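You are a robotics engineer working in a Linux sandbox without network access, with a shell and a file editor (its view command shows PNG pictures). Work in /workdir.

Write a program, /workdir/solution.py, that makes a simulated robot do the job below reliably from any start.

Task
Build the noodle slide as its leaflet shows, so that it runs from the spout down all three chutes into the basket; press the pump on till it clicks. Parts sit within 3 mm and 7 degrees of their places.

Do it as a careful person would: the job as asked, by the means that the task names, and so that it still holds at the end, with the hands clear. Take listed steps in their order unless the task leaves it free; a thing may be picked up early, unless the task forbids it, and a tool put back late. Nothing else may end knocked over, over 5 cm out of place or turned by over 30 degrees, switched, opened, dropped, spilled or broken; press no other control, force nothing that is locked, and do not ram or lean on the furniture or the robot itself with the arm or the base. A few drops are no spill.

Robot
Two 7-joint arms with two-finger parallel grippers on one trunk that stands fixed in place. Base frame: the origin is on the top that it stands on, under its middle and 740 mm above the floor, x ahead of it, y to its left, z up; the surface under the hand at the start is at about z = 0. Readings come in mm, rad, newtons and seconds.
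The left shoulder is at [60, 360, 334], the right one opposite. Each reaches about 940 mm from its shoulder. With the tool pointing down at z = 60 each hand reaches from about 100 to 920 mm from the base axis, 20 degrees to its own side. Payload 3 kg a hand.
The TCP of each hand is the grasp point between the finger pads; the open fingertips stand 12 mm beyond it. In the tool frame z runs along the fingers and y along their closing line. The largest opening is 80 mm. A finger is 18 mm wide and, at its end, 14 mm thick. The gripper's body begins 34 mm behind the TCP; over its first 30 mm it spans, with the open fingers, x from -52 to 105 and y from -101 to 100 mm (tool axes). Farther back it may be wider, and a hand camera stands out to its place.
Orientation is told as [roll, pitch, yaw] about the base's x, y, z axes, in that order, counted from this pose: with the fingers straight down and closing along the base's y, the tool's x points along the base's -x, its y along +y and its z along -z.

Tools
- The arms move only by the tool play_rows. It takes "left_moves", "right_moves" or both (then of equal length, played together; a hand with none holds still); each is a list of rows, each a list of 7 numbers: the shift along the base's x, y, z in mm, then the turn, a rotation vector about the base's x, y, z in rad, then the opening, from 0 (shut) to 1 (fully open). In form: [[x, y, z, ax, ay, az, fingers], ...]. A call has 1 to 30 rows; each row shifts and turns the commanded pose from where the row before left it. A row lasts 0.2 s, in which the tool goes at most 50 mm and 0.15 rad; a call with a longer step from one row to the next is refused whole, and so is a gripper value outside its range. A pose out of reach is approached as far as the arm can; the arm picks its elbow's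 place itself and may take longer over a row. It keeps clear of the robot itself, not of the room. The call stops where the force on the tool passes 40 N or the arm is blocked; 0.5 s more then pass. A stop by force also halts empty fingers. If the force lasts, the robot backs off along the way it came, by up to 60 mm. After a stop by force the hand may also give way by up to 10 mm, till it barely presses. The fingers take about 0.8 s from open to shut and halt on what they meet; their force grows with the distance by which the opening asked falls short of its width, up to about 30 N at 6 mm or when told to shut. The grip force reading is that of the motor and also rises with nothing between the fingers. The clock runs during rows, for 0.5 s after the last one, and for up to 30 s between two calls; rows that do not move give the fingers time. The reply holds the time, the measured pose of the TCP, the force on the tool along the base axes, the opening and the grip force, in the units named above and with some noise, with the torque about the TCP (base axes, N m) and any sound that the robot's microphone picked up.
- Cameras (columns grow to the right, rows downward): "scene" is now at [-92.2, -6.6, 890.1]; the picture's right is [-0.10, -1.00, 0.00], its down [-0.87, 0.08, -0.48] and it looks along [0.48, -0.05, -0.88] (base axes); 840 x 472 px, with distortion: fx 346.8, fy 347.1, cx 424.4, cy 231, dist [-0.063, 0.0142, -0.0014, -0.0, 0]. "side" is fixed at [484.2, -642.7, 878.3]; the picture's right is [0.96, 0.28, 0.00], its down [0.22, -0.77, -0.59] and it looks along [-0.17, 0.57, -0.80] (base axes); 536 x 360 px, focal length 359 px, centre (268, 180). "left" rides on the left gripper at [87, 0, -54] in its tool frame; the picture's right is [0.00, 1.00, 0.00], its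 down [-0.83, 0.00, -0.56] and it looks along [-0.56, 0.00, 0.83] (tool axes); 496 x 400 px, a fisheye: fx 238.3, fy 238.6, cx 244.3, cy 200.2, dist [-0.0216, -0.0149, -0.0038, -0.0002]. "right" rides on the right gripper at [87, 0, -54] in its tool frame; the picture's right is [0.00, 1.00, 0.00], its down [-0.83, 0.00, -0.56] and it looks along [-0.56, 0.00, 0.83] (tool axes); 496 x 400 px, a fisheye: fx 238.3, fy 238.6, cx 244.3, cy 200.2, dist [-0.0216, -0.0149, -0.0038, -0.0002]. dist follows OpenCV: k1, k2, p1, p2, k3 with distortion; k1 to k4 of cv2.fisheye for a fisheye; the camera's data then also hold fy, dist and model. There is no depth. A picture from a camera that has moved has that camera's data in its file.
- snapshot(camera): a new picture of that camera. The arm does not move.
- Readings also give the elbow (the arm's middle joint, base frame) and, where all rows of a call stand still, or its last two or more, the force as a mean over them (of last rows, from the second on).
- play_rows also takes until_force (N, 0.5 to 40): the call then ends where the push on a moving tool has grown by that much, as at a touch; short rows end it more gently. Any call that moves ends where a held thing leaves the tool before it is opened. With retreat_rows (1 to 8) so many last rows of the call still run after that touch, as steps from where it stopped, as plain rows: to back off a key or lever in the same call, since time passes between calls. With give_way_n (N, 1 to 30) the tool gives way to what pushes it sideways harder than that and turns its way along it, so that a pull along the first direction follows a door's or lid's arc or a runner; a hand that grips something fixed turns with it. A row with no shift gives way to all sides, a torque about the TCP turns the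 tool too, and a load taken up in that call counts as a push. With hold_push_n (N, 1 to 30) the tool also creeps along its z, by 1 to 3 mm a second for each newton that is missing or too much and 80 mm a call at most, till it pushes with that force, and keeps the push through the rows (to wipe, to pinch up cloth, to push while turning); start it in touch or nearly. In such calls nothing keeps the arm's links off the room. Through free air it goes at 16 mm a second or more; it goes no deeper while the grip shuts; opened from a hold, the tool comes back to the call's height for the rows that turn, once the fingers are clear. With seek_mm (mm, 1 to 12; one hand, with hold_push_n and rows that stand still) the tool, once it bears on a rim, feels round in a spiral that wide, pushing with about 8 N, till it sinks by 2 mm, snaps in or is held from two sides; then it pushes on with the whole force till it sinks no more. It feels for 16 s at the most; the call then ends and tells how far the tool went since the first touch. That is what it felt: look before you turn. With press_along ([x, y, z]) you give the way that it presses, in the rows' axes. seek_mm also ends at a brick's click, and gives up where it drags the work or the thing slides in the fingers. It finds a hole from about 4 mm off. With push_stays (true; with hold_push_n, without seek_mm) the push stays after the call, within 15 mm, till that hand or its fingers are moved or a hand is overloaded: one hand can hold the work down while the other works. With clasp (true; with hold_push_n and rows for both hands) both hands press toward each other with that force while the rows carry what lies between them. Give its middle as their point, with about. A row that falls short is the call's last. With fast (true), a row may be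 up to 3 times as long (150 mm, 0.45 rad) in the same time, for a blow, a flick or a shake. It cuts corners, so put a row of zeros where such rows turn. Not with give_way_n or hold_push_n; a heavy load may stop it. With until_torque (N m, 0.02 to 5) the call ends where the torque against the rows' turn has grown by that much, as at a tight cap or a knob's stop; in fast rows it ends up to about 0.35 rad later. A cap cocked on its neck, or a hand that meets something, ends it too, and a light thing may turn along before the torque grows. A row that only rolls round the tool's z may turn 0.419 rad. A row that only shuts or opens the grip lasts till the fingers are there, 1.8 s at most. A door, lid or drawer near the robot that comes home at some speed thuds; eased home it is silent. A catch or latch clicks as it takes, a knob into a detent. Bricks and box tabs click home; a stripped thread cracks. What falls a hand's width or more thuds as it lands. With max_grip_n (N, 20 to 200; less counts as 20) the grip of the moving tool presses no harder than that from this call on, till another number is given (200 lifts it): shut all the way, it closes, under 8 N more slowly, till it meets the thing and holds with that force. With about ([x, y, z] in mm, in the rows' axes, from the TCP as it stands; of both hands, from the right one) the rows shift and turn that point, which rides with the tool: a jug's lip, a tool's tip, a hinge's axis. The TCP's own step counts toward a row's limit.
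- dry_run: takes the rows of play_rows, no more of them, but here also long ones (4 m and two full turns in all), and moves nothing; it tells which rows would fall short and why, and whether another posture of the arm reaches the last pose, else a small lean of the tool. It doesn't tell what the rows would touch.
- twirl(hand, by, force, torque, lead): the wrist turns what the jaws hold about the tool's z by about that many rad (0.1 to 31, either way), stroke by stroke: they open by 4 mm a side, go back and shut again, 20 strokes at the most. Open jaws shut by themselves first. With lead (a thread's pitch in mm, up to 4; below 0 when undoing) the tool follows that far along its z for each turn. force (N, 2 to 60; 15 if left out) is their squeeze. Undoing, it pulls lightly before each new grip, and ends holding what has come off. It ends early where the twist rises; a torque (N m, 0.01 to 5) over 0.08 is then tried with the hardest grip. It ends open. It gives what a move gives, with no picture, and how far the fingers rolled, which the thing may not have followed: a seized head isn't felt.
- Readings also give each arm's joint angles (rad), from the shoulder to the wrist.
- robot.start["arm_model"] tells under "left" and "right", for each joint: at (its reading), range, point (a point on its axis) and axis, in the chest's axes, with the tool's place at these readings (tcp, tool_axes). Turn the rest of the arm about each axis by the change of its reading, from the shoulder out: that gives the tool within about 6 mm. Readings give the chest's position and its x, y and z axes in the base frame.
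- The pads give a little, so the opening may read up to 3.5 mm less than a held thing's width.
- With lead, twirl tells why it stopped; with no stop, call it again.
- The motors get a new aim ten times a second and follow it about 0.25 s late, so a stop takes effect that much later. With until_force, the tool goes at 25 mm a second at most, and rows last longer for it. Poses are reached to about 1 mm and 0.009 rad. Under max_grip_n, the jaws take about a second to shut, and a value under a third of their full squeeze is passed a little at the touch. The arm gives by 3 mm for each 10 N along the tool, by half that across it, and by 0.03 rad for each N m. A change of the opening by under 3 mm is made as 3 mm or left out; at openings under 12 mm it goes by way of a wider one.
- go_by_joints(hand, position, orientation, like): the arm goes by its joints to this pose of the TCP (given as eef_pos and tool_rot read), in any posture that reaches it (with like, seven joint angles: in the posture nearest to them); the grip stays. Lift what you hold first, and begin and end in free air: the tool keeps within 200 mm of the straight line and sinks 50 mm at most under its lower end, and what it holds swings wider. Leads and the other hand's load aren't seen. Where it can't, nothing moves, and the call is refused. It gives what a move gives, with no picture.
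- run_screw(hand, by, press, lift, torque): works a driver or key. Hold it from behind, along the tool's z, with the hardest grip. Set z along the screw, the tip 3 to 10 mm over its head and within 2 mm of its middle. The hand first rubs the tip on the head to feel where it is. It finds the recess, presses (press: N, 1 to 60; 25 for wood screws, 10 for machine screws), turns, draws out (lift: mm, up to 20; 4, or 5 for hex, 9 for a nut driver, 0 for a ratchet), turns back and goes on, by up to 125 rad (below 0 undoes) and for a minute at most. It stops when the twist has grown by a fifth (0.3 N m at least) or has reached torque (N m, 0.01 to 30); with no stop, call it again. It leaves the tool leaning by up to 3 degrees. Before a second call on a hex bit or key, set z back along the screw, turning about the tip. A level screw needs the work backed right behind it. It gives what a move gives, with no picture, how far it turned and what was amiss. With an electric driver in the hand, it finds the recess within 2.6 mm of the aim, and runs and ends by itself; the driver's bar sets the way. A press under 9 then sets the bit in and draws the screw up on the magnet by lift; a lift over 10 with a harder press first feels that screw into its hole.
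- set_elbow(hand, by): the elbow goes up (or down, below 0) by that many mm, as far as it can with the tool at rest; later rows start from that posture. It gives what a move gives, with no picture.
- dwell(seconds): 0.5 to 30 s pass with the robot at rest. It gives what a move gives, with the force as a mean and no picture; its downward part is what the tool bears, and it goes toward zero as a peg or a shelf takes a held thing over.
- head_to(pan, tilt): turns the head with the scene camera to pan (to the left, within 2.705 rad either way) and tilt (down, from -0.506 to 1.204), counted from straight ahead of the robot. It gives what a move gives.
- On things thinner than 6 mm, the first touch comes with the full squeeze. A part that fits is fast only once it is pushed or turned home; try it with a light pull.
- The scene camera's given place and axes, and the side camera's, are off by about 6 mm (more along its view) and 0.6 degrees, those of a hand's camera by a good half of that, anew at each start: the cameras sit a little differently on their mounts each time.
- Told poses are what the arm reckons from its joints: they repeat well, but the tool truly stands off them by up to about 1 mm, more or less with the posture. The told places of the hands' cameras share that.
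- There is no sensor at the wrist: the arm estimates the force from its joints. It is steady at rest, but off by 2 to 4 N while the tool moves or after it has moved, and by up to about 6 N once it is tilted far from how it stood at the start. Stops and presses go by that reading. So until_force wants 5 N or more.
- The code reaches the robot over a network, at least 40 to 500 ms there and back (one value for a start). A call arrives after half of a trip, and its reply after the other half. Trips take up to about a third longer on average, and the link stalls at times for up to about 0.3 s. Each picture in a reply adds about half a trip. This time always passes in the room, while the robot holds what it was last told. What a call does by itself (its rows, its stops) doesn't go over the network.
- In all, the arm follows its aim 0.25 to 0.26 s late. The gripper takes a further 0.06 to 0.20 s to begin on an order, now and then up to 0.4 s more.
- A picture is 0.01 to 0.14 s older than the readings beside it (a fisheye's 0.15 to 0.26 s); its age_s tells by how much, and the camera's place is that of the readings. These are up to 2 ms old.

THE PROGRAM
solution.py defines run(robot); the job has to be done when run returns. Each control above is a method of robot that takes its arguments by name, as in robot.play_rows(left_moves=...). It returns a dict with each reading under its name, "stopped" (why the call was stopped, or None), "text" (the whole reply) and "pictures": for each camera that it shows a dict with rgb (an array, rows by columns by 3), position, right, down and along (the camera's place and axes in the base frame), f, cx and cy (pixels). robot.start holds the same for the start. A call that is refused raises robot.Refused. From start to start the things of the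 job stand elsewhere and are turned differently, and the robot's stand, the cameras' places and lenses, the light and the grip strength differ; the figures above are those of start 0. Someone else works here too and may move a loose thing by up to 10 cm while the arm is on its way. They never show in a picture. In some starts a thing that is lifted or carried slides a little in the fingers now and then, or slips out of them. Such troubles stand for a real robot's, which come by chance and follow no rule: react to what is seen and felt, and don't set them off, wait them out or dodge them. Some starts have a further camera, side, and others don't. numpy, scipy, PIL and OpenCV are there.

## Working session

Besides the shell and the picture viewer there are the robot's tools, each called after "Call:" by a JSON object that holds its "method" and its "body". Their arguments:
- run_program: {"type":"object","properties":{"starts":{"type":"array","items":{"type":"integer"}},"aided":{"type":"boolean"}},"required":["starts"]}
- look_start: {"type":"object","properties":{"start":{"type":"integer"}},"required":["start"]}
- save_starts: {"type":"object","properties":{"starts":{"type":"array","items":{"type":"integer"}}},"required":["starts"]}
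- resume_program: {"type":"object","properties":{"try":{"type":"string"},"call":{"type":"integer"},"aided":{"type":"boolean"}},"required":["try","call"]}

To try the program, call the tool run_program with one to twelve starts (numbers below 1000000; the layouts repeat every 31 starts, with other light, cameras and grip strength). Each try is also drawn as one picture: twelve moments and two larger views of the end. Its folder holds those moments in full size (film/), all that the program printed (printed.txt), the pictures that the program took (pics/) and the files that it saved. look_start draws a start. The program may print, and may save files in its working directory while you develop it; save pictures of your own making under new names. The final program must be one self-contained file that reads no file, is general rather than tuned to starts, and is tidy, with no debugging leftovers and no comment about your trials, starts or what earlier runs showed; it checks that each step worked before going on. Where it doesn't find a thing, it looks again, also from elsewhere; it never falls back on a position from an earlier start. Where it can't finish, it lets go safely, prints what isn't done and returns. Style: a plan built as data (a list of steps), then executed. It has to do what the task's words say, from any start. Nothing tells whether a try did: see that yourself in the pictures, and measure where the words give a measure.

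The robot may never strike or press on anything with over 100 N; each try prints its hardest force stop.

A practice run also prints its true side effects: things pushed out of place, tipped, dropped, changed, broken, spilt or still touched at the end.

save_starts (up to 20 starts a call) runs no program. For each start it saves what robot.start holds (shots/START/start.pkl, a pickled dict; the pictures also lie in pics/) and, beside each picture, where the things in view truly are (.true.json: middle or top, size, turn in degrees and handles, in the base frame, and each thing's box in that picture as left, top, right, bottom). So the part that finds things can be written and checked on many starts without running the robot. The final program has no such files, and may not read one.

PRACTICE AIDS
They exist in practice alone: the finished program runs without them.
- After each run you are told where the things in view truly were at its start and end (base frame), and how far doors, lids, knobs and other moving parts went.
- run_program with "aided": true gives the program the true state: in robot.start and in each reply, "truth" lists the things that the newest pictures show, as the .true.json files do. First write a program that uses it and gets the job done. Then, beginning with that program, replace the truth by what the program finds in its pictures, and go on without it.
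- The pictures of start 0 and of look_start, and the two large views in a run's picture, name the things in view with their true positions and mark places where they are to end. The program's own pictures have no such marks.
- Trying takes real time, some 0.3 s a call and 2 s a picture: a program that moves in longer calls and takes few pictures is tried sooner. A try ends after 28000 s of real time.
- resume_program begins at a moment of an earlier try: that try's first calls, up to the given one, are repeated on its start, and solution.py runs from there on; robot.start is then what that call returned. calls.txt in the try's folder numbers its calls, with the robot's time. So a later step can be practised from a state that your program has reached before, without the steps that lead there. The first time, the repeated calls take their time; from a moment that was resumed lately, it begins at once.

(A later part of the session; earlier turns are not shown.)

```bash
cd /workdir && cat src/i_plan.py
```

```text
# ---------------------------------------------------------------------------
# Choosing grasps, hand-overs and ways
# ---------------------------------------------------------------------------

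STAND_OFF = 70.0        # the hand looks at a part from this far before it takes it and after it has left it
LIFT = 55.0
HOVER = PEG_LENGTH + 24.0


@dataclass(eq=False)
class Grasp:
    tool: np.ndarray        # in the part's frame
    width: float
    opening: float          # of the fingers as they come and go
    cost: float = 0.0

    @property
    def lean(self):
        return tilt_of(self.tool @ FINGERS_DOWN)


@dataclass
class Pick:
    hand: str
    grasp: Grasp
    q: np.ndarray           # at the stand-off
    lifted: Stance = None
    cost: float = 0.0


@dataclass
class HandOver:
    meeting: np.ndarray     # the part's pose
    giver_q: np.ndarray
    taker: Pick


@dataclass
class Delivery:
    seat: np.ndarray
    q: np.ndarray           # at the hover
    cost: float


@dataclass(frozen=True)
class Effort:
    """How far the planner goes to find a way."""
    fine: bool              # more grasps, with less room to spare
    lean: float             # degrees by which the hand may lean as it sets the part down
    hand_overs: int


EFFORTS = (Effort(False, 55, 0), Effort(False, 55, 1), Effort(True, 55, 0), Effort(True, 55, 1),
           Effort(True, 100, 0), Effort(True, 100, 1), Effort(False, 55, 2))


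def grasps_of(kind, pose, fine):
    """The grasps of a part, with some closing level however it lies."""
    level = np.degrees(np.arctan2(pose[2, 1], pose[2, 0])) if tilt_of(pose) > 8 else 0.0
    stride, leeway, found = (0.5, 8.0, []) if fine else (1.0, 14.0, [])
    for grip in kind.grips:
        bearings = level + np.arange(0, 360, 15 * stride) if grip.all_round else [0]
        pitches = np.interp(np.arange(0, len(grip.pitches) - 0.9, stride), range(len(grip.pitches)), grip.pitches)
        flips = (0,) if grip.all_round and not grip.pose[:2, 3].any() else (0, 180)
        for pitch, flip in itertools.product(np.unique(wrap(np.append(pitches, -pitches))), flips):
            tool = grip.pose @ turn(Y, pitch) @ turn(Z, flip) @ FINGERS_DOWN @ shift(0, 0, -PAD_MIDDLE)
            found += [Grasp(turn(Z, b) @ tool, grip.width, grip.width + leeway, grip.cost) for b in bearings]
    return found


@functools.cache
def all_grasps(kind, fine):
    return grasps_of(kind, np.eye(4), fine)


def kept_still(kind, grasp, before, after):
    """The grasp, turned back by as much as a round part is newly seen to be turned about its axis."""
    back = turn(Z, -yaw_of(inv(before) @ after) if kind.round_body else 0)
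    return replace(grasp, tool=back @ grasp.tool)


def load_of(kind, grasp):
    return apply(inv(grasp.tool), thinned(kind.mesh.skin, 5))


@functools.cache
def cloud_of(kind):
    return Cloud(kind.mesh.skin)


def fits_round(kind, grasp):
    """Whether the fingers can come down on the part and shut without meeting it elsewhere."""
    gap = cloud_of(kind).gap
    return (gap(grasp.tool, grasp.width + 4) > 0.3
            and all(gap(backed(grasp.tool, d), grasp.opening) > 1.5 for d in (0, 15, 30)))


def depth_in_floor(kind, pose, grasp):
    """By how much the open hand would be too low for what the part rests on."""
    ground = np.clip(apply(pose, kind.mesh.corners)[:, 2].min(), 0, FLOOR)
    heights = apply(pose @ grasp.tool, box_corners(hand_boxes(grasp.opening)))[:, 2]
    return max(0.0, ground + 2 - heights.min(), FLOOR + 2 - heights[:8 * len(PALM_BOXES)].min())


class Planner:
    """Finds how a part can get from where it is to one of some seats."""

    def __init__(self, shop, part, seats):
        self.shop, self.part, self.kind, self.seats = shop, part, part.kind, seats
        self.rooms = {hand: shop.room(hand, without=part, other=shop.resting(OTHER[hand])) for hand in SIDE}
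        self.picks, self.seatings = functools.cache(self._picks), functools.cache(self._seatings)

    def pick_by(self, hand, grasp, margin):
        """How a hand gets to a grasp of the part and lifts it, or None."""
        room, tool, opening = self.rooms[hand], self.part.pose @ grasp.tool, grasp.opening
        coming = [backed(tool, d) for d in (15, 30, 50, STAND_OFF)]
        going = [raised(tool, z) for z in (20, 40, LIFT)]
        gap = room.hand_gap(tool, opening)
        if (gap < 2 or any(mm < 4 and angle < 12 for mm, angle in (gap_between(tool, bad) for bad in self.shop.failed))
                or not fits_round(self.kind, grasp) or any(room.hand_gap(t, opening) < 2 for t in coming + going)):
            return None
        for strain, q in room.postures(tool, opening, margin=margin):
            before, after = room.arm.follow(q, coming), room.arm.follow(q, going)
            if before is not None and after is not None and room.link_gap(before, coming, opening) > 0:
                lifted = Stance(hand, going[-1], after[-1], grasp.width, load_of(self.kind, grasp))
                return Pick(hand, grasp, before[-1], lifted, grasp.cost + strain + max(0.0, 12 - gap) / 3)
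        return None

    def _picks(self, hand, fine):
        """Ways for a hand to take the part where it lies."""
        options = []
        for grasp in grasps_of(self.kind, self.part.pose, fine):
            tool = self.part.pose @ grasp.tool
            tilt, slant = tilt_of(tool @ FINGERS_DOWN), np.degrees(np.arcsin(min(1.0, abs(tool[2, 1]))))
            short = depth_in_floor(self.kind, self.part.pose, grasp) / -tool[2, 2] if tilt < 62 else np.inf
            if short < 5:
                cost = grasp.cost + tilt / 15 + slant / 20 + short / 3 + (grasp.lean / 15 if grasp.lean < 55 else 0)
                options.append(replace(grasp, tool=backed(grasp.tool, short), cost=cost))
        picks = (self.pick_by(hand, grasp, 0 if fine else 10) for grasp in sorted(options, key=lambda g: g.cost))
        return list(itertools.islice(filter(None, picks), 150 if fine else 60))

    def can_get_to(self, pick):
        stand_off = backed(self.part.pose @ pick.grasp.tool, STAND_OFF)
        return self.rooms[pick.hand].ascent(Stance(pick.hand, stand_off, pick.q, pick.grasp.opening), HIGH) is not None

    def _seatings(self, hand, grasp):
        """The seats at which this hand can set the part down and let go."""
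        room, opening, found = self.rooms[hand], grasp.opening, []
        for seat in self.seats:
            tool = seat @ grasp.tool
            going = [backed(tool, d) for d in (25, 50, STAND_OFF)]
            gap = min(room.hand_gap(t, opening) for t in (tool, raised(tool, 20), raised(tool, HOVER), *going))
            if gap < 3 or depth_in_floor(self.kind, seat, grasp) > 2:
                continue
            for strain, q in room.postures(tool, opening)[:1]:
                before, after = room.arm.follow(q, [raised(tool, HOVER)]), room.arm.follow(q, going)
                if before is not None and after is not None and room.link_gap(after, going, opening) > 0:
                    found.append(Delivery(seat, before[-1], strain + max(0.0, 14 - gap) / 3))
        return found

    def delivery(self, stance, grasp, effort):
        """How the holding hand gets the part to a seat, or None."""
        room = self.rooms[stance.hand]
        options = [replace(option, cost=option.cost + 0.25 * np.abs(option.q - stance.q).max())
                   for option in (self.seatings(stance.hand, grasp) if grasp.lean < effort.lean else ())]
        for option in sorted(options, key=lambda option: option.cost)[:6]:
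            tool = option.seat @ grasp.tool
            way = room.path(stance, raised(tool, HOVER), option.q)
            if way and room.arm.follow(way[1].q, [tool, backed(tool, STAND_OFF)]) is not None:
                return option
        return None

    def takers(self, giver, grasp, effort):
        """Grasps by which the other hand can take the part from this one, best first."""
        holding = Cloud(apply(grasp.tool, hand_skin(round(grasp.width))))
        leaving = Cloud(np.concatenate([apply(backed(grasp.tool, d), hand_skin(round(grasp.opening))) for d in (0, 25)]))
        last, options, found = effort.hand_overs == 1, [], []
        for other in all_grasps(self.kind, effort.fine):
            apart = np.degrees(np.arccos(np.clip(other.tool[:3, 2] @ grasp.tool[:3, 2], -1, 1)))
            if apart > 65 and not (last and other.lean > effort.lean - 8):
                options.append((other.cost + last * other.lean / 8 + max(0, 100 - apart) / 20, other))
        for cost, other in sorted(options, key=lambda entry: entry[0]):
            gap = leaving.gap(other.tool, other.width)
            for d in (0, 20, 45) if gap > 3 else ():
                gap = min(gap, holding.gap(backed(other.tool, d), other.opening))
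            if gap > 3 and fits_round(self.kind, other):
                onward = [option.cost for option in self.seatings(OTHER[giver], other)] if last else [0]
                if onward:
                    found.append((cost + max(0.0, 10 - gap) / 2 + min(onward), other))
            if len(found) == 8:
                break
        return [other for _, other in sorted(found, key=lambda entry: entry[0])]

    def meetings(self, giver, grasp, other):
        """Poses of the part at which both hands can hold it, best first, with both arms' angles."""
        arms, side = self.shop.rig.arms, SIDE[giver]
        ahead, back = grasp.tool[:3, 2], other.tool[:3, 2]
        middle = np.clip(self.shop.middle, -100, 100)
        ups = [-back, -back - ahead / 2, -back - ahead]
        if np.linalg.norm(back + ahead) < 0.5:
            ups = [sign * np.cross(grasp.tool[:3, 1], ahead) for sign in (1, -1)]
        poses = []
        for up, swing in itertools.product(ups, (0, -30, 30, -60, 60)):
            turned = turn(Z, swing - 90 * side) @ inv(frame(ahead - back, up, place_of(grasp.tool)))
            poses += [shift(x, middle + y * side, z) @ turned
                      for x, y, z in itertools.product((300, 400), (-170, 0, 170), (230, 330))]
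        poses = np.array(poses)
        costs, angles = poses[:, 2, 3] / 200, []
        for hand, tool in ((giver, grasp.tool), (OTHER[giver], other.tool)):
            q, reached = arms[hand].postures(poses @ tool, (0.0, -0.8, 0.8))
            strain = 12 * np.maximum(0, 0.45 - arms[hand].slack(q)) + 0.5 * np.abs(q[..., 2])
            strain[~reached] = np.inf
            costs = costs + strain.min(axis=1)
            angles.append(q[np.arange(len(q)), strain.argmin(axis=1)])
        return [(poses[k], angles[0][k], angles[1][k]) for k in np.argsort(costs)[:60] if costs[k] < 7]

    def roomy_meetings(self, stance, grasp, other):
        """Those meetings that are well clear of all else, and that the taker can get to."""
        giver, taker = stance.hand, OTHER[stance.hand]
        for meeting, giver_q, taker_q in self.meetings(giver, grasp, other):
            giving = replace(stance, tool=meeting @ grasp.tool, q=giver_q)
            taking = Stance(taker, meeting @ other.tool, taker_q, other.width, load_of(self.kind, other))
            if not all(self.rooms[s.hand].is_clear(s, [s.tool], FAR - 1) for s in (giving, taking)):
                continue
            room = self.shop.room(taker, without=self.part, other=giving)
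            coming = room.arm.follow(taker_q, [backed(taking.tool, d) for d in (35, STAND_OFF)])
            if coming is not None and room.link_gap(taker_q, [taking.tool], other.width) > 15:
                waiting = Stance(taker, backed(taking.tool, STAND_OFF), coming[-1], other.opening)
                if room.ascent(waiting, HIGH):
                    yield HandOver(meeting, giver_q, Pick(taker, other, coming[-1], taking))

    def hand_over(self, stance, grasp, effort):
        """How the holding hand passes the part on, so that it gets to a seat, or None."""
        room, rest = self.rooms[stance.hand], replace(effort, hand_overs=effort.hand_overs - 1)
        for other in self.takers(stance.hand, grasp, effort)[:3]:
            for plan in itertools.islice(self.roomy_meetings(stance, grasp, other), 5):
                giving = plan.meeting @ grasp.tool
                way = room.path(stance, giving, plan.giver_q)
                if (way and room.arm.follow(way[1].q, [backed(giving, d) for d in (35, STAND_OFF)]) is not None
                        and self.onward(plan.taker.lifted, other, [rest])):
                    return plan
        return None

    def onward(self, stance, grasp, efforts=EFFORTS):
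        """What the holding hand is to do next: a delivery, a hand-over or None."""
        plans = ((self.hand_over if effort.hand_overs else self.delivery)(stance, grasp, effort) for effort in efforts)
        return next(filter(None, plans), None)

    def best_pick(self, effort):
        """The best way to take the part that leads on to a seat, or None."""
        picks = sorted((pick for hand in SIDE for pick in self.picks(hand, effort.fine)), key=lambda pick: pick.cost)
        if effort.hand_overs:
            picks = itertools.islice(filter(self.can_get_to, picks), 30 // effort.hand_overs ** 2)
            return next((pick for pick in picks if self.hand_over(pick.lifted, pick.grasp, effort)), None)
        least, best = np.inf, None
        for pick in picks:
            found = pick.cost < least - 0.5 and self.delivery(pick.lifted, pick.grasp, effort)
            if found and pick.cost + found.cost < least and self.can_get_to(pick):
                least, best = pick.cost + found.cost, pick
        return best
```

```bash
cd /workdir && cat src/j_shop.py
```

```text
# ---------------------------------------------------------------------------
# What is known about the workplace, and how the hands get about in it
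# ---------------------------------------------------------------------------

LEVELS = (0.0, BASIN_FLOOR, 8.0)    # what a part can stand on: the table, the basin, a board
UNSEEN_TOP = 170.0      # no part stands higher on the table than this
PARTS_REACH = 560.0     # the parts lie up to this far to either side of the basin


@dataclass
class Hold:
    hand: str
    part: Thing
    grasp: Grasp
    source: np.ndarray      # where the part was taken from
    troubles: int = 0


def viewpoint(target, distance, yaw, elevation):
    """The tool pose from which the hand's camera looks at a point."""
    tool = turn(Z, yaw) @ turn(Y, elevation - 56) @ FINGERS_DOWN
    camera = tool @ CAMERA_ON_TOOL
    return shift(np.asarray(target) - camera[:3, 2] * distance - place_of(camera)) @ tool


class Shop:
    def __init__(self, rig):
        self.rig = rig
        self.basin = None
        self.loose = []
        self.stacks = {site: [] for site in (*POSTS, "ring")}
        self.floor = UNSEEN_TOP
        self.hold = None
        self.failed = []        # tool poses of grasps that went wrong
        self.surprises = []     # pictures that did not show what was expected

    @property
    def middle(self):
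        return self.basin.middle[1] if self.basin else 0.0

    @property
    def built(self):
        return [part for stack in self.stacks.values() for part in stack]

    @property
    def free_hands(self):
        return [hand for hand in SIDE if not (self.hold and self.hold.hand == hand)]

    def things(self, *without):
        return [thing for thing in (self.basin, *self.built, *self.loose, self.hold and self.hold.part)
                if thing is not None and thing not in without]

    def missing(self, kind):
        return kind.count - sum(thing.kind is kind for thing in self.things())

    def stance(self, hand):
        stance = Stance(hand, self.rig.tool(hand), self.rig.posture(hand), self.rig.width(hand))
        if hand not in self.free_hands:
            stance.load = load_of(self.hold.part.kind, self.hold.grasp)
        return stance

    def resting(self, hand):
        tool = shift(380, SIDE[hand] * max(450, SIDE[hand] * self.middle + 420), 450) @ FINGERS_DOWN
        return Stance(hand, tool, self.rig.arms[hand].postures(tool, (0.0,))[0][0, 0])

    def room(self, hand, without=None, other=None):
        bounds = np.array([[-300, min(-620, self.middle - 620)], [780, self.middle + 640]])
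        things = self.things(without, self.hold and self.hold.part)
        return Room(self.rig, hand, things, other or self.stance(OTHER[hand]), bounds, self.floor)

    def seats(self, step):
        """The poses in which the step's part is in its place."""
        if step.site == "ring":
            return [self.basin.pose @ shift(*RING, BASIN_FLOOR) @ turn(Z, yaw) for yaw in range(0, 360, 30)]
        top = self.basin.pose @ shift(*POSTS[step.site][1:], POST_TOP)
        for below in self.stacks[step.site][:step.level]:
            top = below.pose @ shift(0, 0, below.kind.top)
        return [top @ turn(Z, heading) for heading in step.headings]

    def spots(self, part, source):
        """Poses in which a part can be put aside, upright or as it lay: where it was, or before the basin."""
        others = cKDTree(np.concatenate([thing.skin for thing in self.things(part)]))
        places = [(x, self.middle + y, 0.0) for x in (170, 200) for y in (0, -70, 70)]
        poses = [source]
        for place, yaw, attitude in itertools.product(places, range(0, 360, 45), (np.eye(4), source)):
            pose = turn(Z, yaw) @ shift(-apply(attitude, part.kind.mesh.middle)) @ attitude
            poses.append(shift(place - Z * apply(pose, part.kind.mesh.corners)[:, 2].min()) @ pose)
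        return [pose for pose in poses if pose is source or others.query(apply(pose, part.kind.mesh.skin))[0].min() > 20]

    # Moving

    def go(self, hand, poses):
        stopped = self.rig.play(hand, [*poses, poses[-1]])["stopped"]
        distance, angle = gap_between(self.rig.tool(hand), poses[-1])
        if stopped or distance > 5 or angle > 3:
            raise Trouble(f"the {hand} hand ended {distance:.0f} mm and {angle:.0f} degrees short ({stopped})")

    def climb(self, hand):
        stance = self.stance(hand)
        if stance.tool[2, 3] < HIGH - 10:
            way = self.room(hand).ascent(stance, HIGH)
            note("   blind climb", hand, stance.tool, stance.q) if not way else None  #DEV
            self.rig.play(hand, way[0] if way else evenly([stance.tool, raised(stance.tool, HIGH - stance.tool[2, 3])]))
            if self.rig.tool(hand)[2, 3] < HIGH - 70:
                raise Trouble(f"the {hand} hand can't get up")

    def rest(self, hand):
        resting = self.resting(hand)
        if np.abs(self.rig.posture(hand) - resting.q).max() > 0.3 or max(gap_between(self.rig.tool(hand), resting.tool)) > 8:
            self.climb(hand)
            self.rig.jump(hand, resting.tool, resting.q)

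    def travel(self, hand, goal, q):
        """Brings a hand to a pose, if there is a clear way. An empty one takes up the posture q on the way."""
        room, stance = self.room(hand), self.stance(hand)
        way = room.path(stance, goal, q)
        if hand in self.free_hands and (way is None or np.abs(way[1].q - q).max() > 0.4):
            above = room.ascent(Stance(hand, goal, q, stance.opening), HIGH)
            if above:
                self.climb(hand)
                self.rig.jump(hand, above[0][-1], above[1])
                way = [*above[0][::-1], goal], None
        if way:
            self.go(hand, way[0])
        return way is not None

    def withdraw(self, hand):
        """Takes a hand to its resting place, by a planned way if there is one."""
        resting = self.resting(hand)
        if not self.travel(hand, resting.tool, resting.q):
            self.rest(hand)

    # Looking over the table

    def look_from(self, hand, tools):
        """A picture from the first of the poses that the hand can get to, as a list; empty if there is none."""
        room, stance = self.room(hand), self.stance(hand)
        for tool in tools:
            postures = room.postures(tool, stance.opening, stance.q)
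            if postures and room.is_clear(stance, [tool], ROOMY) and self.travel(hand, tool, postures[0][1]):
                return [self.rig.look(hand)]
        return []

    def look_at(self, hand, target, distance, yaw, elevation):
        swings = (0, 20, -20, 40, -40, 70, -70)
        return self.look_from(hand, [viewpoint(target, distance, yaw + swing, elevation) for swing in swings])

    def look_over(self, hand):
        """Pictures of the basin and of the table on this hand's side of it."""
        side, centre = SIDE[hand], place_of(self.basin.pose)
        y = centre[1] + side * 310
        self.rest(OTHER[hand])
        sights = ((centre, 320, -75 * side, 60), (centre + 60 * X, 380, 0, 75), (centre, 320, 50 * side, 60),
                  ((350, y + 50 * side, 20), 340, 60 * side, 58), ((430, y, 20), 340, 0, 62),
                  ((300, y, 20), 380, 0, 90), ((330, y, 20), 340, -150 * side, 60))
        return [view for sight in sights for view in self.look_at(hand, *sight)]

    def look_around(self, target, distance=310, count=4):
        """Pictures of a place from several sides."""
        views = []
        for hand in sorted(self.free_hands, key=lambda hand: -SIDE[hand] * (target[1] - self.middle)):
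            tools = [viewpoint(target, distance, -yaw * SIDE[hand], elevation) for elevation in (60, 85, 48)
                     for yaw in (-90, -60, -30, 0, 30, 60, 90, 120, 150, 180, -150, -120)]
            while len(views) < count and tools:
                self.rest(OTHER[hand])
                new = self.look_from(hand, tools := [tool for tool in tools if all(
                    np.linalg.norm(place_of(tool @ CAMERA_ON_TOOL) - view.eye) > 0.55 * distance for view in views)])
                views, tools = views + new, tools if new else []
        return views

    def find_basin(self):
        for pan, aside in ((0.25, 0), (0.0, 150), (0.55, 150), (-0.4, 0)):
            for hand in SIDE:
                tool = shift(-aside, 0, aside / 2) @ self.resting(hand).tool
                self.climb(hand)
                self.rig.jump(hand, tool, self.rig.arms[hand].postures(tool, (0.0,))[0][0, 0])
            self.rig.call("head_to", pan=pan, tilt=1.1)
            found = find(BASIN, [self.rig.look("scene")], [], (200, -300), (520, 450), 1)
            if found:
                return found[0]
        raise Trouble("the basin is not to be seen")

    def survey(self):
        """Finds the basin, the leaflet and the parts, and how the hands' cameras sit on their mounts."""
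        self.basin, self.loose = None, []
        self.basin = self.find_basin()
        views = [view for hand in SIDE for view in self.look_over(hand)]
        self.basin = best_fit(BASIN, [self.basin.pose, self.basin.pose @ turn(Z, 180)], views, [], (14, 10, 7, 5))[1]
        self.calibrate(views, (12, 9, 7, 5, 4, 3, 2, 2))
        self.find_missing(views)
        self.calibrate(views, (3, 2, 2))
        self.search()

    def calibrate(self, views, reaches):
        fit([self.basin], views, self.things(self.basin), reaches, upright_tie(self.basin, 0.2, 0.1),
            [self.rig.mounts[hand] for hand in SIDE])
        note("basin", self.basin.pose, likeness(self.basin, views, []), *self.rig.mounts.values())  #DEV

    def find_missing(self, views):
        for kind in filter(self.missing, (LEAFLET, *PARTS)):
            x, reach = ((500, 750), 250) if kind is LEAFLET else ((60, 680), PARTS_REACH)
            low, high = np.column_stack([x, self.middle + np.array([-reach, reach])])
            for thing in find(kind, views, self.things(), low, high, self.missing(kind)):
                self.loose.append(thing)
                if kind in PARTS:
                    self.refine(thing, thing.views)

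    def is_gone(self, thing, views):
        """Whether the views look at the thing's place, and it is not there."""
        others = self.things(thing)
        close = nearest_views([v for v in views if not hidden_by(others, v.eye, thing.middle[None])[0]], thing.middle, 4)
        return len(close) > 1 and self.sight(thing, close, 0.4, 1)[0] < 0.8 * CONVINCING

    def take_stock(self, views):
        """Drops from the books what the views show to be gone, and looks in them for all that is missing."""
        close = [view for view in nearest_views(views, self.basin.middle, 5) if np.linalg.norm(view.eye - self.basin.middle) < 450]
        if len(close) > 1 and not self.follow_basin(close):
            centre = self.basin.middle[:2]
            for found in find(BASIN, close, [], centre - 130, centre + 130, 1):
                self.move_basin(found.pose)
                self.follow_basin(close)
        gone = [part for part in self.loose if part.kind in PARTS and self.is_gone(part, views)]
        note("gone", *(p.kind.name for p in gone), *(p.pose for p in gone)) if gone else None  #DEV
        self.loose = [thing for thing in self.loose if thing not in gone]
        self.find_missing(views)
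        for stack in self.stacks.values():
            if stack and not self.missing(stack[-1].kind) and self.is_gone(stack[-1], views):
                part = stack.pop()
                note("doubted", part.kind.name, part.pose)  #DEV
                self.find_missing(views)
                if self.missing(part.kind):
                    stack.append(part)

    def search(self):
        """Looks from more places for as long as something is missing."""
        self.floor = UNSEEN_TOP
        for x, y in ((370, 0), (220, -280), (220, 280), (500, -280), (500, 280), (170, 0), (560, 0)):
            if any(map(self.missing, (LEAFLET, *PARTS))):
                note("search", x, y, *(k.name for k in (LEAFLET, *PARTS) if self.missing(k)))  #DEV
                self.take_stock(self.look_around(np.array([x, self.middle + y, 20]), 340))
        self.floor = FLOOR

    def look_again(self, place):
        """Finds out what has moved near a place."""
        for hand in SIDE:
            self.climb(hand)
        self.floor = UNSEEN_TOP
        views, self.surprises = self.surprises + self.look_around(np.array([*place[:2], 20])), []
        self.take_stock(views)
        self.search()

    # Looking closely

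    def sight(self, part, views, mm, degrees, reaches=(3, 2, 2)):
        """The pose near the known one that fits the views, as (likeness, pose)."""
        seen, others = Thing(part.kind, part.pose), self.things(part)
        tie = part.pose, stiffness(part.pose, part.pose, [mm] * 3 + [degrees] * 3)
        fit([seen], views, others, reaches, {seen: tie})
        return likeness(seen, views, others), seen.pose

    def refine(self, part, views):
        """Fits a loose part to all views of it, and stands it straight where they allow that."""
        others = self.things(part)
        fit([part], views, others, (3, 2))
        if part.kind.keyed:
            settle_peg(part, views, others)
        fit([part], views, others, (2, 2))
        level = min(LEVELS, key=lambda z: abs(z - part.pose[2, 3]))
        if tilt_of(part.pose) < 7 and abs(level - part.pose[2, 3]) < 2.5:
            straight = Thing(part.kind, part.pose)
            fit([straight], views, others, (3, 2, 2), upright_tie(straight, level, 0.15))
            if likeness(straight, views, others) > 0.85 * likeness(part, views, others):
                part.pose = straight.pose
        note(part.kind.name, part.pose, likeness(part, views, others), len(views))  #DEV

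    def move_basin(self, pose):
        move = pose @ inv(self.basin.pose)
        for thing in (self.basin, *self.built):
            thing.pose = move @ thing.pose

    def follow_basin(self, views):
        """Follows the basin, and what is built on it, to where the views show it close by. Tells whether they do."""
        seen, others = Thing(BASIN, self.basin.pose), self.things(self.basin)
        guess = upright(*place_of(seen.pose)[:2], 0, yaw_of(seen.pose))
        fit([seen], views, others, (5, 3, 2, 2), {seen: (guess, stiffness(guess, guess, [20, 20, 0.7, 0.15, 0.15, 10]))})
        score = likeness(seen, views, others)
        note("   basin seen", inv(self.basin.pose) @ seen.pose, score)  #DEV
        if score > CONVINCING:
            self.move_basin(seen.pose)
        return score > CONVINCING

    def sight_basin(self, view):
        if not self.follow_basin([view]):
            raise Trouble("the basin is not where it was")

    def sight_loose(self, part, view):
        """Checks that a loose part is still where it was, and adds the view to those of it."""
        score, pose = self.sight(part, [view], 1, 3, (6, 4, 3, 2))
        aside = np.cross(apply(pose, part.kind.mesh.middle) - part.middle, unit(part.middle - view.eye))
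        note("   loose seen", inv(part.pose) @ pose, score, np.linalg.norm(aside))  #DEV
        if score < CONVINCING or np.linalg.norm(aside) > 2.5:
            self.loose.remove(part)
            self.surprises.append(view)
            raise Trouble(f"the {part.kind.name} is not where it was")
        part.views = [view, *part.views[:5]]
        self.refine(part, part.views)

    def is_held(self):
        return self.rig.asked[self.hold.hand] == 0 and self.rig.width(self.hold.hand) > max(1.0, self.hold.grasp.width / 3)

    def sight_held(self, *views):
        """Finds how the part now sits in the fingers. Tells whether it is seen there."""
        hold, tool = self.hold, self.rig.tool(self.hold.hand)
        part, others = hold.part, self.things(hold.part)
        part.pose = tool @ inv(hold.grasp.tool)
        pads, tried = tool @ shift(0, 0, PAD_MIDDLE), []
        slips = [(sunk, Y * pitch) for sunk in (0, 6, 12) for pitch in (0, 12, -12, 28, -28)]
        for sunk, swing in slips + [(0, X * 4), (0, X * -4), (0, Z * 5), (0, Z * -5)]:
            seen = Thing(part.kind, raised(pads @ spin(np.radians(swing)) @ inv(pads) @ part.pose, -sunk))
            for reaches in ((8, 6, 4, 3), (2, 2)):
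                fit([seen], views, others, reaches, {seen: (seen.pose, stiffness(seen.pose, pads, [1.5, 1, 1.5, 3, 3, 3]))})
                if part.kind.keyed and len(reaches) > 2:
                    settle_peg(seen, views, others)
            tried.append((likeness(seen, views, others), seen.pose))
            if len(tried) == 1 and tried[0][0] > 2 * CONVINCING and np.linalg.norm(seen.middle - part.middle) < 2:
                break
        score, pose = max(tried, key=lambda entry: entry[0])
        note("   held seen", inv(tool) @ pose @ inv(part.pose) @ tool, score, len(tried))  #DEV
        if score > 0.75 * CONVINCING:
            part.pose, hold.grasp = pose, replace(hold.grasp, tool=inv(pose) @ tool)
        return score > 0.75 * CONVINCING

    def sight_placed(self, part, seat, view):
        """Finds a part that stands free over its seat, at any height on the peg. Tells whether it is seen there."""
        others, tried = self.things(part), []
        for height in (0, 4, 8, 12):
            seen = Thing(part.kind, raised(seat, height))
            tie = seen.pose, stiffness(seen.pose, seen.pose, [0.5, 0.5, 3, 1, 1, 3])
            fit([seen], [view], others, (5, 4, 3, 2, 2), {seen: tie})
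            tried.append((likeness(seen, [view], others), seen.pose))
        score, part.pose = max(tried, key=lambda entry: entry[0])
        note("   placed", inv(seat) @ part.pose, score, np.array([t[0] * 100 for t in tried]).round())  #DEV
        return score > CONVINCING
```

```bash
cd /workdir && cat src/k_work.py src/l_job.py
```

```text
# ---------------------------------------------------------------------------
# Taking, passing and fitting parts
# ---------------------------------------------------------------------------

TWISTS = (0, 6, -6, 13, -13, 21, -21)       # degrees to try where a socket does not go onto its peg
PUSHES = (12, 18, 25, 32, 39, 40)           # newtons to try till a part clicks


class Builder:
    def __init__(self, shop):
        self.shop, self.rig = shop, shop.rig
        self.inspected = False

    def travel(self, hand, goal, q):
        if not self.shop.travel(hand, goal, q):
            raise Trouble(f"the {hand} hand finds no clear way")

    def back_off(self, hand, grasp):
        """Opens the fingers and draws the hand back along them."""
        self.rig.fingers(hand, max(grasp.opening, self.rig.width(hand) + 4 * (self.rig.asked[hand] == 0)))
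        self.rig.slide(hand, backed(self.rig.tool(hand), STAND_OFF), 10)

    # Taking

    def choose(self, step):
        """The part that is easiest to get to the step's place, and how to take it."""
        shop = self.shop
        parts = sorted((part for part in shop.loose if part.kind is step.kind),
                       key=lambda part: (tilt_of(part.pose) // 10, np.linalg.norm(part.middle - shop.basin.middle)))
        planners = [Planner(shop, part, shop.seats(step)) for part in parts]
        for effort, planner in itertools.product(EFFORTS, planners):
            pick = planner.best_pick(effort)
            if pick:
                note("effort", EFFORTS.index(effort)) if effort is not EFFORTS[0] else None  #DEV
                return planner.part, pick
        raise Trouble(f"no {step.kind.name} can be taken" if parts else f"no {step.kind.name} is to be seen")

    def grip(self, hand, part, grasp):
        """Goes in from the stand-off and shuts the fingers on the part."""
        tool = part.pose @ grasp.tool
        self.rig.slide(hand, backed(tool, STAND_OFF - 10))
        stopped = self.rig.slide(hand, tool, 5, until_force=10)
        if not stopped and gap_between(self.rig.tool(hand), tool)[0] < 4:
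            self.rig.fingers(hand, 0)
        note("   gripped", part.kind.name, self.rig.width(hand), inv(tool) @ self.rig.tool(hand), self.rig.force(hand))  #DEV
        if self.rig.asked[hand] or abs(self.rig.width(hand) - grasp.width + 1) > 3.5:
            self.shop.failed.append(tool)
            self.back_off(hand, grasp)
            raise Trouble(f"the fingers did not get hold of the {part.kind.name}")
        return replace(grasp, tool=inv(part.pose) @ self.rig.tool(hand))

    def take(self, step):
        shop, rig = self.shop, self.rig
        part, pick = self.choose(step)
        for _ in range(3):
            hand, before = pick.hand, part.pose
            note("pick", hand, part.pose, part.pose @ pick.grasp.tool, pick.grasp.lean)  #DEV
            shop.rest(OTHER[hand])
            rig.fingers(hand, pick.grasp.opening)
            self.travel(hand, backed(part.pose @ pick.grasp.tool, STAND_OFF), pick.q)
            shop.sight_loose(part, rig.look(hand))
            grasp = kept_still(part.kind, pick.grasp, before, part.pose)
            if abs(wrap(yaw_of(inv(before) @ part.pose), 90)) < 6 or not part.kind.top:
                break
            part, pick = self.choose(step)
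        else:
            raise Trouble(f"the {part.kind.name}'s peg is not seen clearly")
        grasp = self.grip(hand, part, grasp)
        shop.loose.remove(part)
        shop.hold = Hold(hand, part, grasp, part.pose)
        rig.slide(hand, raised(rig.tool(hand), LIFT), 5, until_force=15)
        self.check_hold()

    def check_hold(self):
        hold = self.shop.hold
        if not self.shop.is_held():
            raise Trouble(f"the {hold.part.kind.name} has slipped out of the fingers")
        view = self.rig.look(hold.hand)
        if not self.shop.sight_held(view):
            raise Trouble(f"the {hold.part.kind.name} is not in the fingers as it should be")
        return view

    # Carrying

    def hand_over(self, plan):
        shop, rig, hold = self.shop, self.rig, self.shop.hold
        giver, taker, part, given = hold.hand, plan.taker.hand, hold.part, hold.grasp
        note("hand over", plan.meeting @ hold.grasp.tool, plan.meeting @ plan.taker.grasp.tool)  #DEV
        self.travel(giver, plan.meeting @ given.tool, plan.giver_q)
        rig.fingers(taker, plan.taker.grasp.opening)
        self.travel(taker, backed(plan.meeting @ plan.taker.grasp.tool, STAND_OFF), plan.taker.q)
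        before = rig.tool(giver) @ inv(given.tool)
        if not (shop.is_held() and shop.sight_held(rig.look(giver), rig.look(taker))):
            raise Trouble(f"the {part.kind.name} is not in the fingers as it should be")
        grasp = kept_still(part.kind, plan.taker.grasp, before, part.pose)
        if gap_between(part.pose @ grasp.tool, plan.meeting @ plan.taker.grasp.tool)[1] > 6 or np.linalg.norm(
                part.middle - apply(before, part.kind.mesh.middle)) > 3:
            raise Trouble(f"the {part.kind.name} has slid in the fingers")
        hold.grasp, hold.hand = self.grip(taker, part, grasp), taker
        self.back_off(giver, given)
        shop.withdraw(giver)
        self.check_hold()

    def find_socket(self):
        """Shows the held part's foot to the other hand's camera, to learn how its socket is turned."""
        shop, hold = self.shop, self.shop.hold
        hand, viewer, side = hold.hand, OTHER[hold.hand], SIDE[hold.hand]
        for x, lean in ((430, 30), (360, 15), (480, 40)):
            room, stance = shop.room(hand), shop.stance(hand)
            shown = shift(x, np.clip(shop.middle, -100, 100) + 60 * side, 330) @ turn(X, -lean * side)
            tools = [shown @ turn(Z, yaw) @ hold.grasp.tool for yaw in range(0, 360, 45)]
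            options = [(cost, tool, q) for tool in tools for cost, q in room.postures(tool, stance.opening, stance.q)[:1]]
            if any(shop.travel(hand, tool, q) for _, tool, q in sorted(options, key=lambda entry: entry[0])):
                views = shop.look_at(viewer, place_of(shown), 150, 65 * side, -25)
                seen = views and shop.sight_held(self.rig.look(hand), *views)
                shop.withdraw(viewer)
                note("   socket", seen and settle_peg(Thing(hold.part.kind, hold.part.pose), views, []))  #DEV
                if seen and settle_peg(Thing(hold.part.kind, hold.part.pose), views, []) > CONVINCING:
                    return
        raise Trouble(f"the {hold.part.kind.name}'s socket is not to be seen")

    def bring(self, seats, socket_hidden=False):
        """Gets the held part over one of the seats. Tells which."""
        shop, hold = self.shop, self.shop.hold
        shop.rest(OTHER[hold.hand])
        for _ in range(6):
            plan = Planner(shop, hold.part, seats).onward(shop.stance(hold.hand), hold.grasp)
            if plan is None:
                hold.troubles += 1
                break
            if isinstance(plan, HandOver):
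                self.hand_over(plan)
            elif socket_hidden:
                self.find_socket()
                socket_hidden = False
            else:
                note("deliver", hold.hand, plan.seat @ hold.grasp.tool)  #DEV
                self.travel(hold.hand, raised(plan.seat @ hold.grasp.tool, HOVER), plan.q)
                return plan.seat
        raise Trouble(f"no way is found to set down the {hold.part.kind.name}")

    # Setting down

    def nearest_seat(self, step, pose):
        return min(self.shop.seats(step), key=lambda seat: gap_between(seat, pose)[1])

    def lower(self, seat, beyond=1.0):
        """Lets the held part down till it bears. Tells how high over the seat that is."""
        hold, rig = self.shop.hold, self.rig
        hand, tool = hold.hand, seat @ hold.grasp.tool
        above = raised(tool, PEG_LENGTH + 3)
        if rig.slide(hand, above, 8):
            raise Trouble(f"the {hold.part.kind.name} did not get over its place")
        rig.settle(hand, above)
        rig.slide(hand, raised(rig.tool(hand), -PEG_LENGTH - 3 - beyond), 1.5, until_force=7)
        note("   lowered", step_between(tool, rig.tool(hand)) * [1, 1, 1, 57, 57, 57], rig.force(hand))  #DEV
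        return rig.tool(hand)[2, 3] - tool[2, 3]

    def slip_on(self, step, seat):
        """Sets the part on its peg. Where it sticks at the tip, slackens the fingers to let it slide home."""
        shop, rig, hold = self.shop, self.rig, self.shop.hold
        hand, part = hold.hand, hold.part
        for twist in TWISTS:
            shop.sight_basin(self.check_hold())
            seat = self.nearest_seat(step, seat)
            if gap_between(seat, part.pose)[1] > 30 or tilt_of(part.pose) > 8:
                raise Trouble(f"the {part.kind.name} has slid in the fingers")
            if self.lower(seat @ turn(Z, twist)) < 3:
                return seat
            rig.fingers(hand, hold.grasp.width + 5)
            seen = shop.sight_placed(part, seat @ turn(Z, twist), rig.look(hand))
            if seen and part.pose[2, 3] - seat[2, 3] < 7:
                return seat
            rig.fingers(hand, 0)
            rig.slide(hand, raised(rig.tool(hand), HOVER - PEG_LENGTH), 4)
        raise Trouble(f"the {part.kind.name} does not go onto its peg")

    def leave(self, step, seat):
        """Lets go, and checks that the part is in its place."""
        shop, hold = self.shop, self.shop.hold
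        part, shop.hold = hold.part, None
        self.back_off(hold.hand, hold.grasp)
        view = self.rig.look(hold.hand)
        part.pose = seat
        shop.stacks[step.site].append(part)
        shop.follow_basin([view])
        seat = part.pose
        seen = shop.sight_placed(part, seat, view)
        if not seen or part.pose[2, 3] - seat[2, 3] > 5:
            part.views = [view]
            shop.loose += [shop.stacks[step.site].pop()]
            raise Trouble(f"the {part.kind.name} is not in its place")
        square = yaw_of(shop.basin.pose)
        yaw = square + wrap(yaw_of(part.pose) - square, 90 if part.kind.top else 360)
        part.pose = upright(*place_of(part.pose)[:2], seat[2, 3], yaw)

    def put_aside(self):
        """Sets the held part down on a free spot."""
        shop, hold = self.shop, self.shop.hold
        self.lower(self.bring(shop.spots(hold.part, hold.source)), 10)
        hold.part.pose, hold.part.views = self.rig.tool(hold.hand) @ inv(hold.grasp.tool), []
        shop.loose.append(hold.part)
        shop.hold = None
        self.back_off(hold.hand, hold.grasp)

    # The kinds of step

    def fit(self, step):
        self.inspected = False
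        if self.shop.hold and (self.shop.hold.troubles > 2 or self.shop.hold.part.kind is not step.kind):
            self.put_aside()
        if not self.shop.hold:
            self.take(step)
        seat = self.bring(self.shop.seats(step), step.kind.keyed and not step.kind.top)
        self.leave(step, self.slip_on(step, seat))

    def press(self, step):
        """Presses on the part's peg with shut fingers, harder each time, till it clicks."""
        shop, rig = self.shop, self.rig
        part = shop.stacks[step.site][step.level]
        above = raised(part.pose, part.kind.top + PEG_LENGTH + 30)
        options = []
        for hand in SIDE:
            room, stance = shop.room(hand, other=shop.resting(OTHER[hand])), shop.stance(hand)
            for tool in (above @ turn(Z, yaw) @ FINGERS_DOWN for yaw in range(0, 360, 30)):
                if room.is_clear(stance, [tool], TIGHT):
                    options += [(cost, hand, tool, q) for cost, q in room.postures(tool, stance.opening, stance.q)[:1]]
        if not options:
            raise Trouble(f"no hand gets to the {part.kind.name}")
        _, hand, above, q = min(options, key=lambda entry: entry[0])
        shop.rest(OTHER[hand])
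        self.travel(hand, above, q)
        rig.fingers(hand, 0)
        rig.settle(hand, above)
        for push in PUSHES:
            if not part.clicked:
                heard = len(rig.sounds)
                rig.slide(hand, raised(above, -42), 3 if push == PUSHES[-1] else 1.5, until_force=push)
                note("   pressed", push, rig.tool(hand)[2, 3] - above[2, 3], rig.sounds[heard:])  #DEV
                part.clicked = clicks(rig.sounds[heard:])
        rig.slide(hand, raised(above, 30), 10)
        rig.fingers(hand, MAX_OPENING)
        if not part.clicked:
            raise Trouble(f"the {part.kind.name} has not clicked")

    def inspect(self, step):
        """Looks the whole slide over, so that what has come off it is fitted again."""
        self.shop.floor = FLOOR
        self.shop.take_stock(self.shop.look_around(self.shop.basin.middle + 90 * Z, 360, 3))
        self.inspected = True

    def is_done(self, step):
        if step.action == "inspect":
            return self.inspected
        parts = self.shop.stacks[step.site][step.level:]
        return bool(parts) and (step.action == "fit" or parts[0].clicked)

    def recover(self):
        """Gets the hands clear after some trouble, and finds out how things now stand."""
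        shop, rig, hold = self.shop, self.rig, self.shop.hold
        place = place_of(rig.tool(hold.hand if hold else rig.last_moved))
        if hold and not shop.is_held():
            shop.hold = None
            rig.call("dwell", seconds=3)
        if gap_between(*map(rig.tool, SIDE))[0] < 250:
            shop.withdraw(shop.free_hands[0])
        if shop.hold:
            hold.troubles += 1
            shop.withdraw(hold.hand)
            place = shop.basin.middle
        shop.look_again(place)


def clicks(sounds):
    return any(word in sound for sound in sounds for word in ("snap", "click"))


# ---------------------------------------------------------------------------
# The job, in the leaflet's order
# ---------------------------------------------------------------------------

@dataclass(frozen=True)
class Step:
    action: str
    kind: Kind = BASIN
    site: str = "all"
    level: int = 0                          # how many parts are under it
    headings: tuple = (0, 90, 180, 270)     # degrees from the basin's x axis that it may face

    def __str__(self):
        return f"{self.action} {self.kind.name} ({self.site})"


PLAN = [
    Step("fit", DISH, "red post"),
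    Step("fit", BASKET, "ring"),
    Step("fit", PUMP, "black post"),
    Step("press", PUMP, "black post"),
    Step("fit", JOINT, "first green post"),
    Step("fit", CHUTE, "first green post", 1, (180,)),
    Step("fit", JOINT, "second green post"),
    Step("fit", JOINT, "second green post", 1),
    Step("fit", CHUTE, "second green post", 2, (-90,)),
    Step("fit", JOINT, "third green post"),
    Step("fit", JOINT, "third green post", 1),
    Step("fit", JOINT, "third green post", 2),
    Step("fit", CHUTE, "third green post", 3, (0,)),
    Step("fit", RISER, "black post", 1),
    Step("fit", SPOUT, "black post", 2, (0,)),
    Step("inspect"),
]
MOST_TROUBLES = 8       # in any one step


def carry_out(builder):
    """Does the first step that is not done, for as long as there is one. Returns the steps that are left."""
    troubles, troubled = collections.Counter(), False
    while (left := [step for step in PLAN if not builder.is_done(step)]) and troubles[left[0]] < MOST_TROUBLES:
        try:
            if troubled:
                builder.recover()
            else:
                dump(builder.shop)  #DEV
                note("STEP", left[0], left[0].level)  #DEV
                getattr(builder, left[0].action)(left[0])
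            troubled = False
        except Trouble as trouble:
            print(f"{left[0]}: {trouble}")
            note("TROUBLE", trouble)  #DEV
            troubles[left[0]] += 1
            troubled = True
    return left


def clear_hands(builder):
    shop = builder.shop
    if shop.hold and shop.is_held():
        builder.put_aside()
    for hand in SIDE:
        shop.rest(hand)
        builder.rig.fingers(hand, MAX_OPENING)


def run(robot):
    builder, left = Builder(Shop(Rig(robot))), PLAN
    try:
        builder.shop.survey()
        left = carry_out(builder)
        clear_hands(builder)
    except Trouble as trouble:
        print("Giving up:", trouble)
    print("Not done: " + ", ".join(map(str, left)) if left else "The slide is built.")
```

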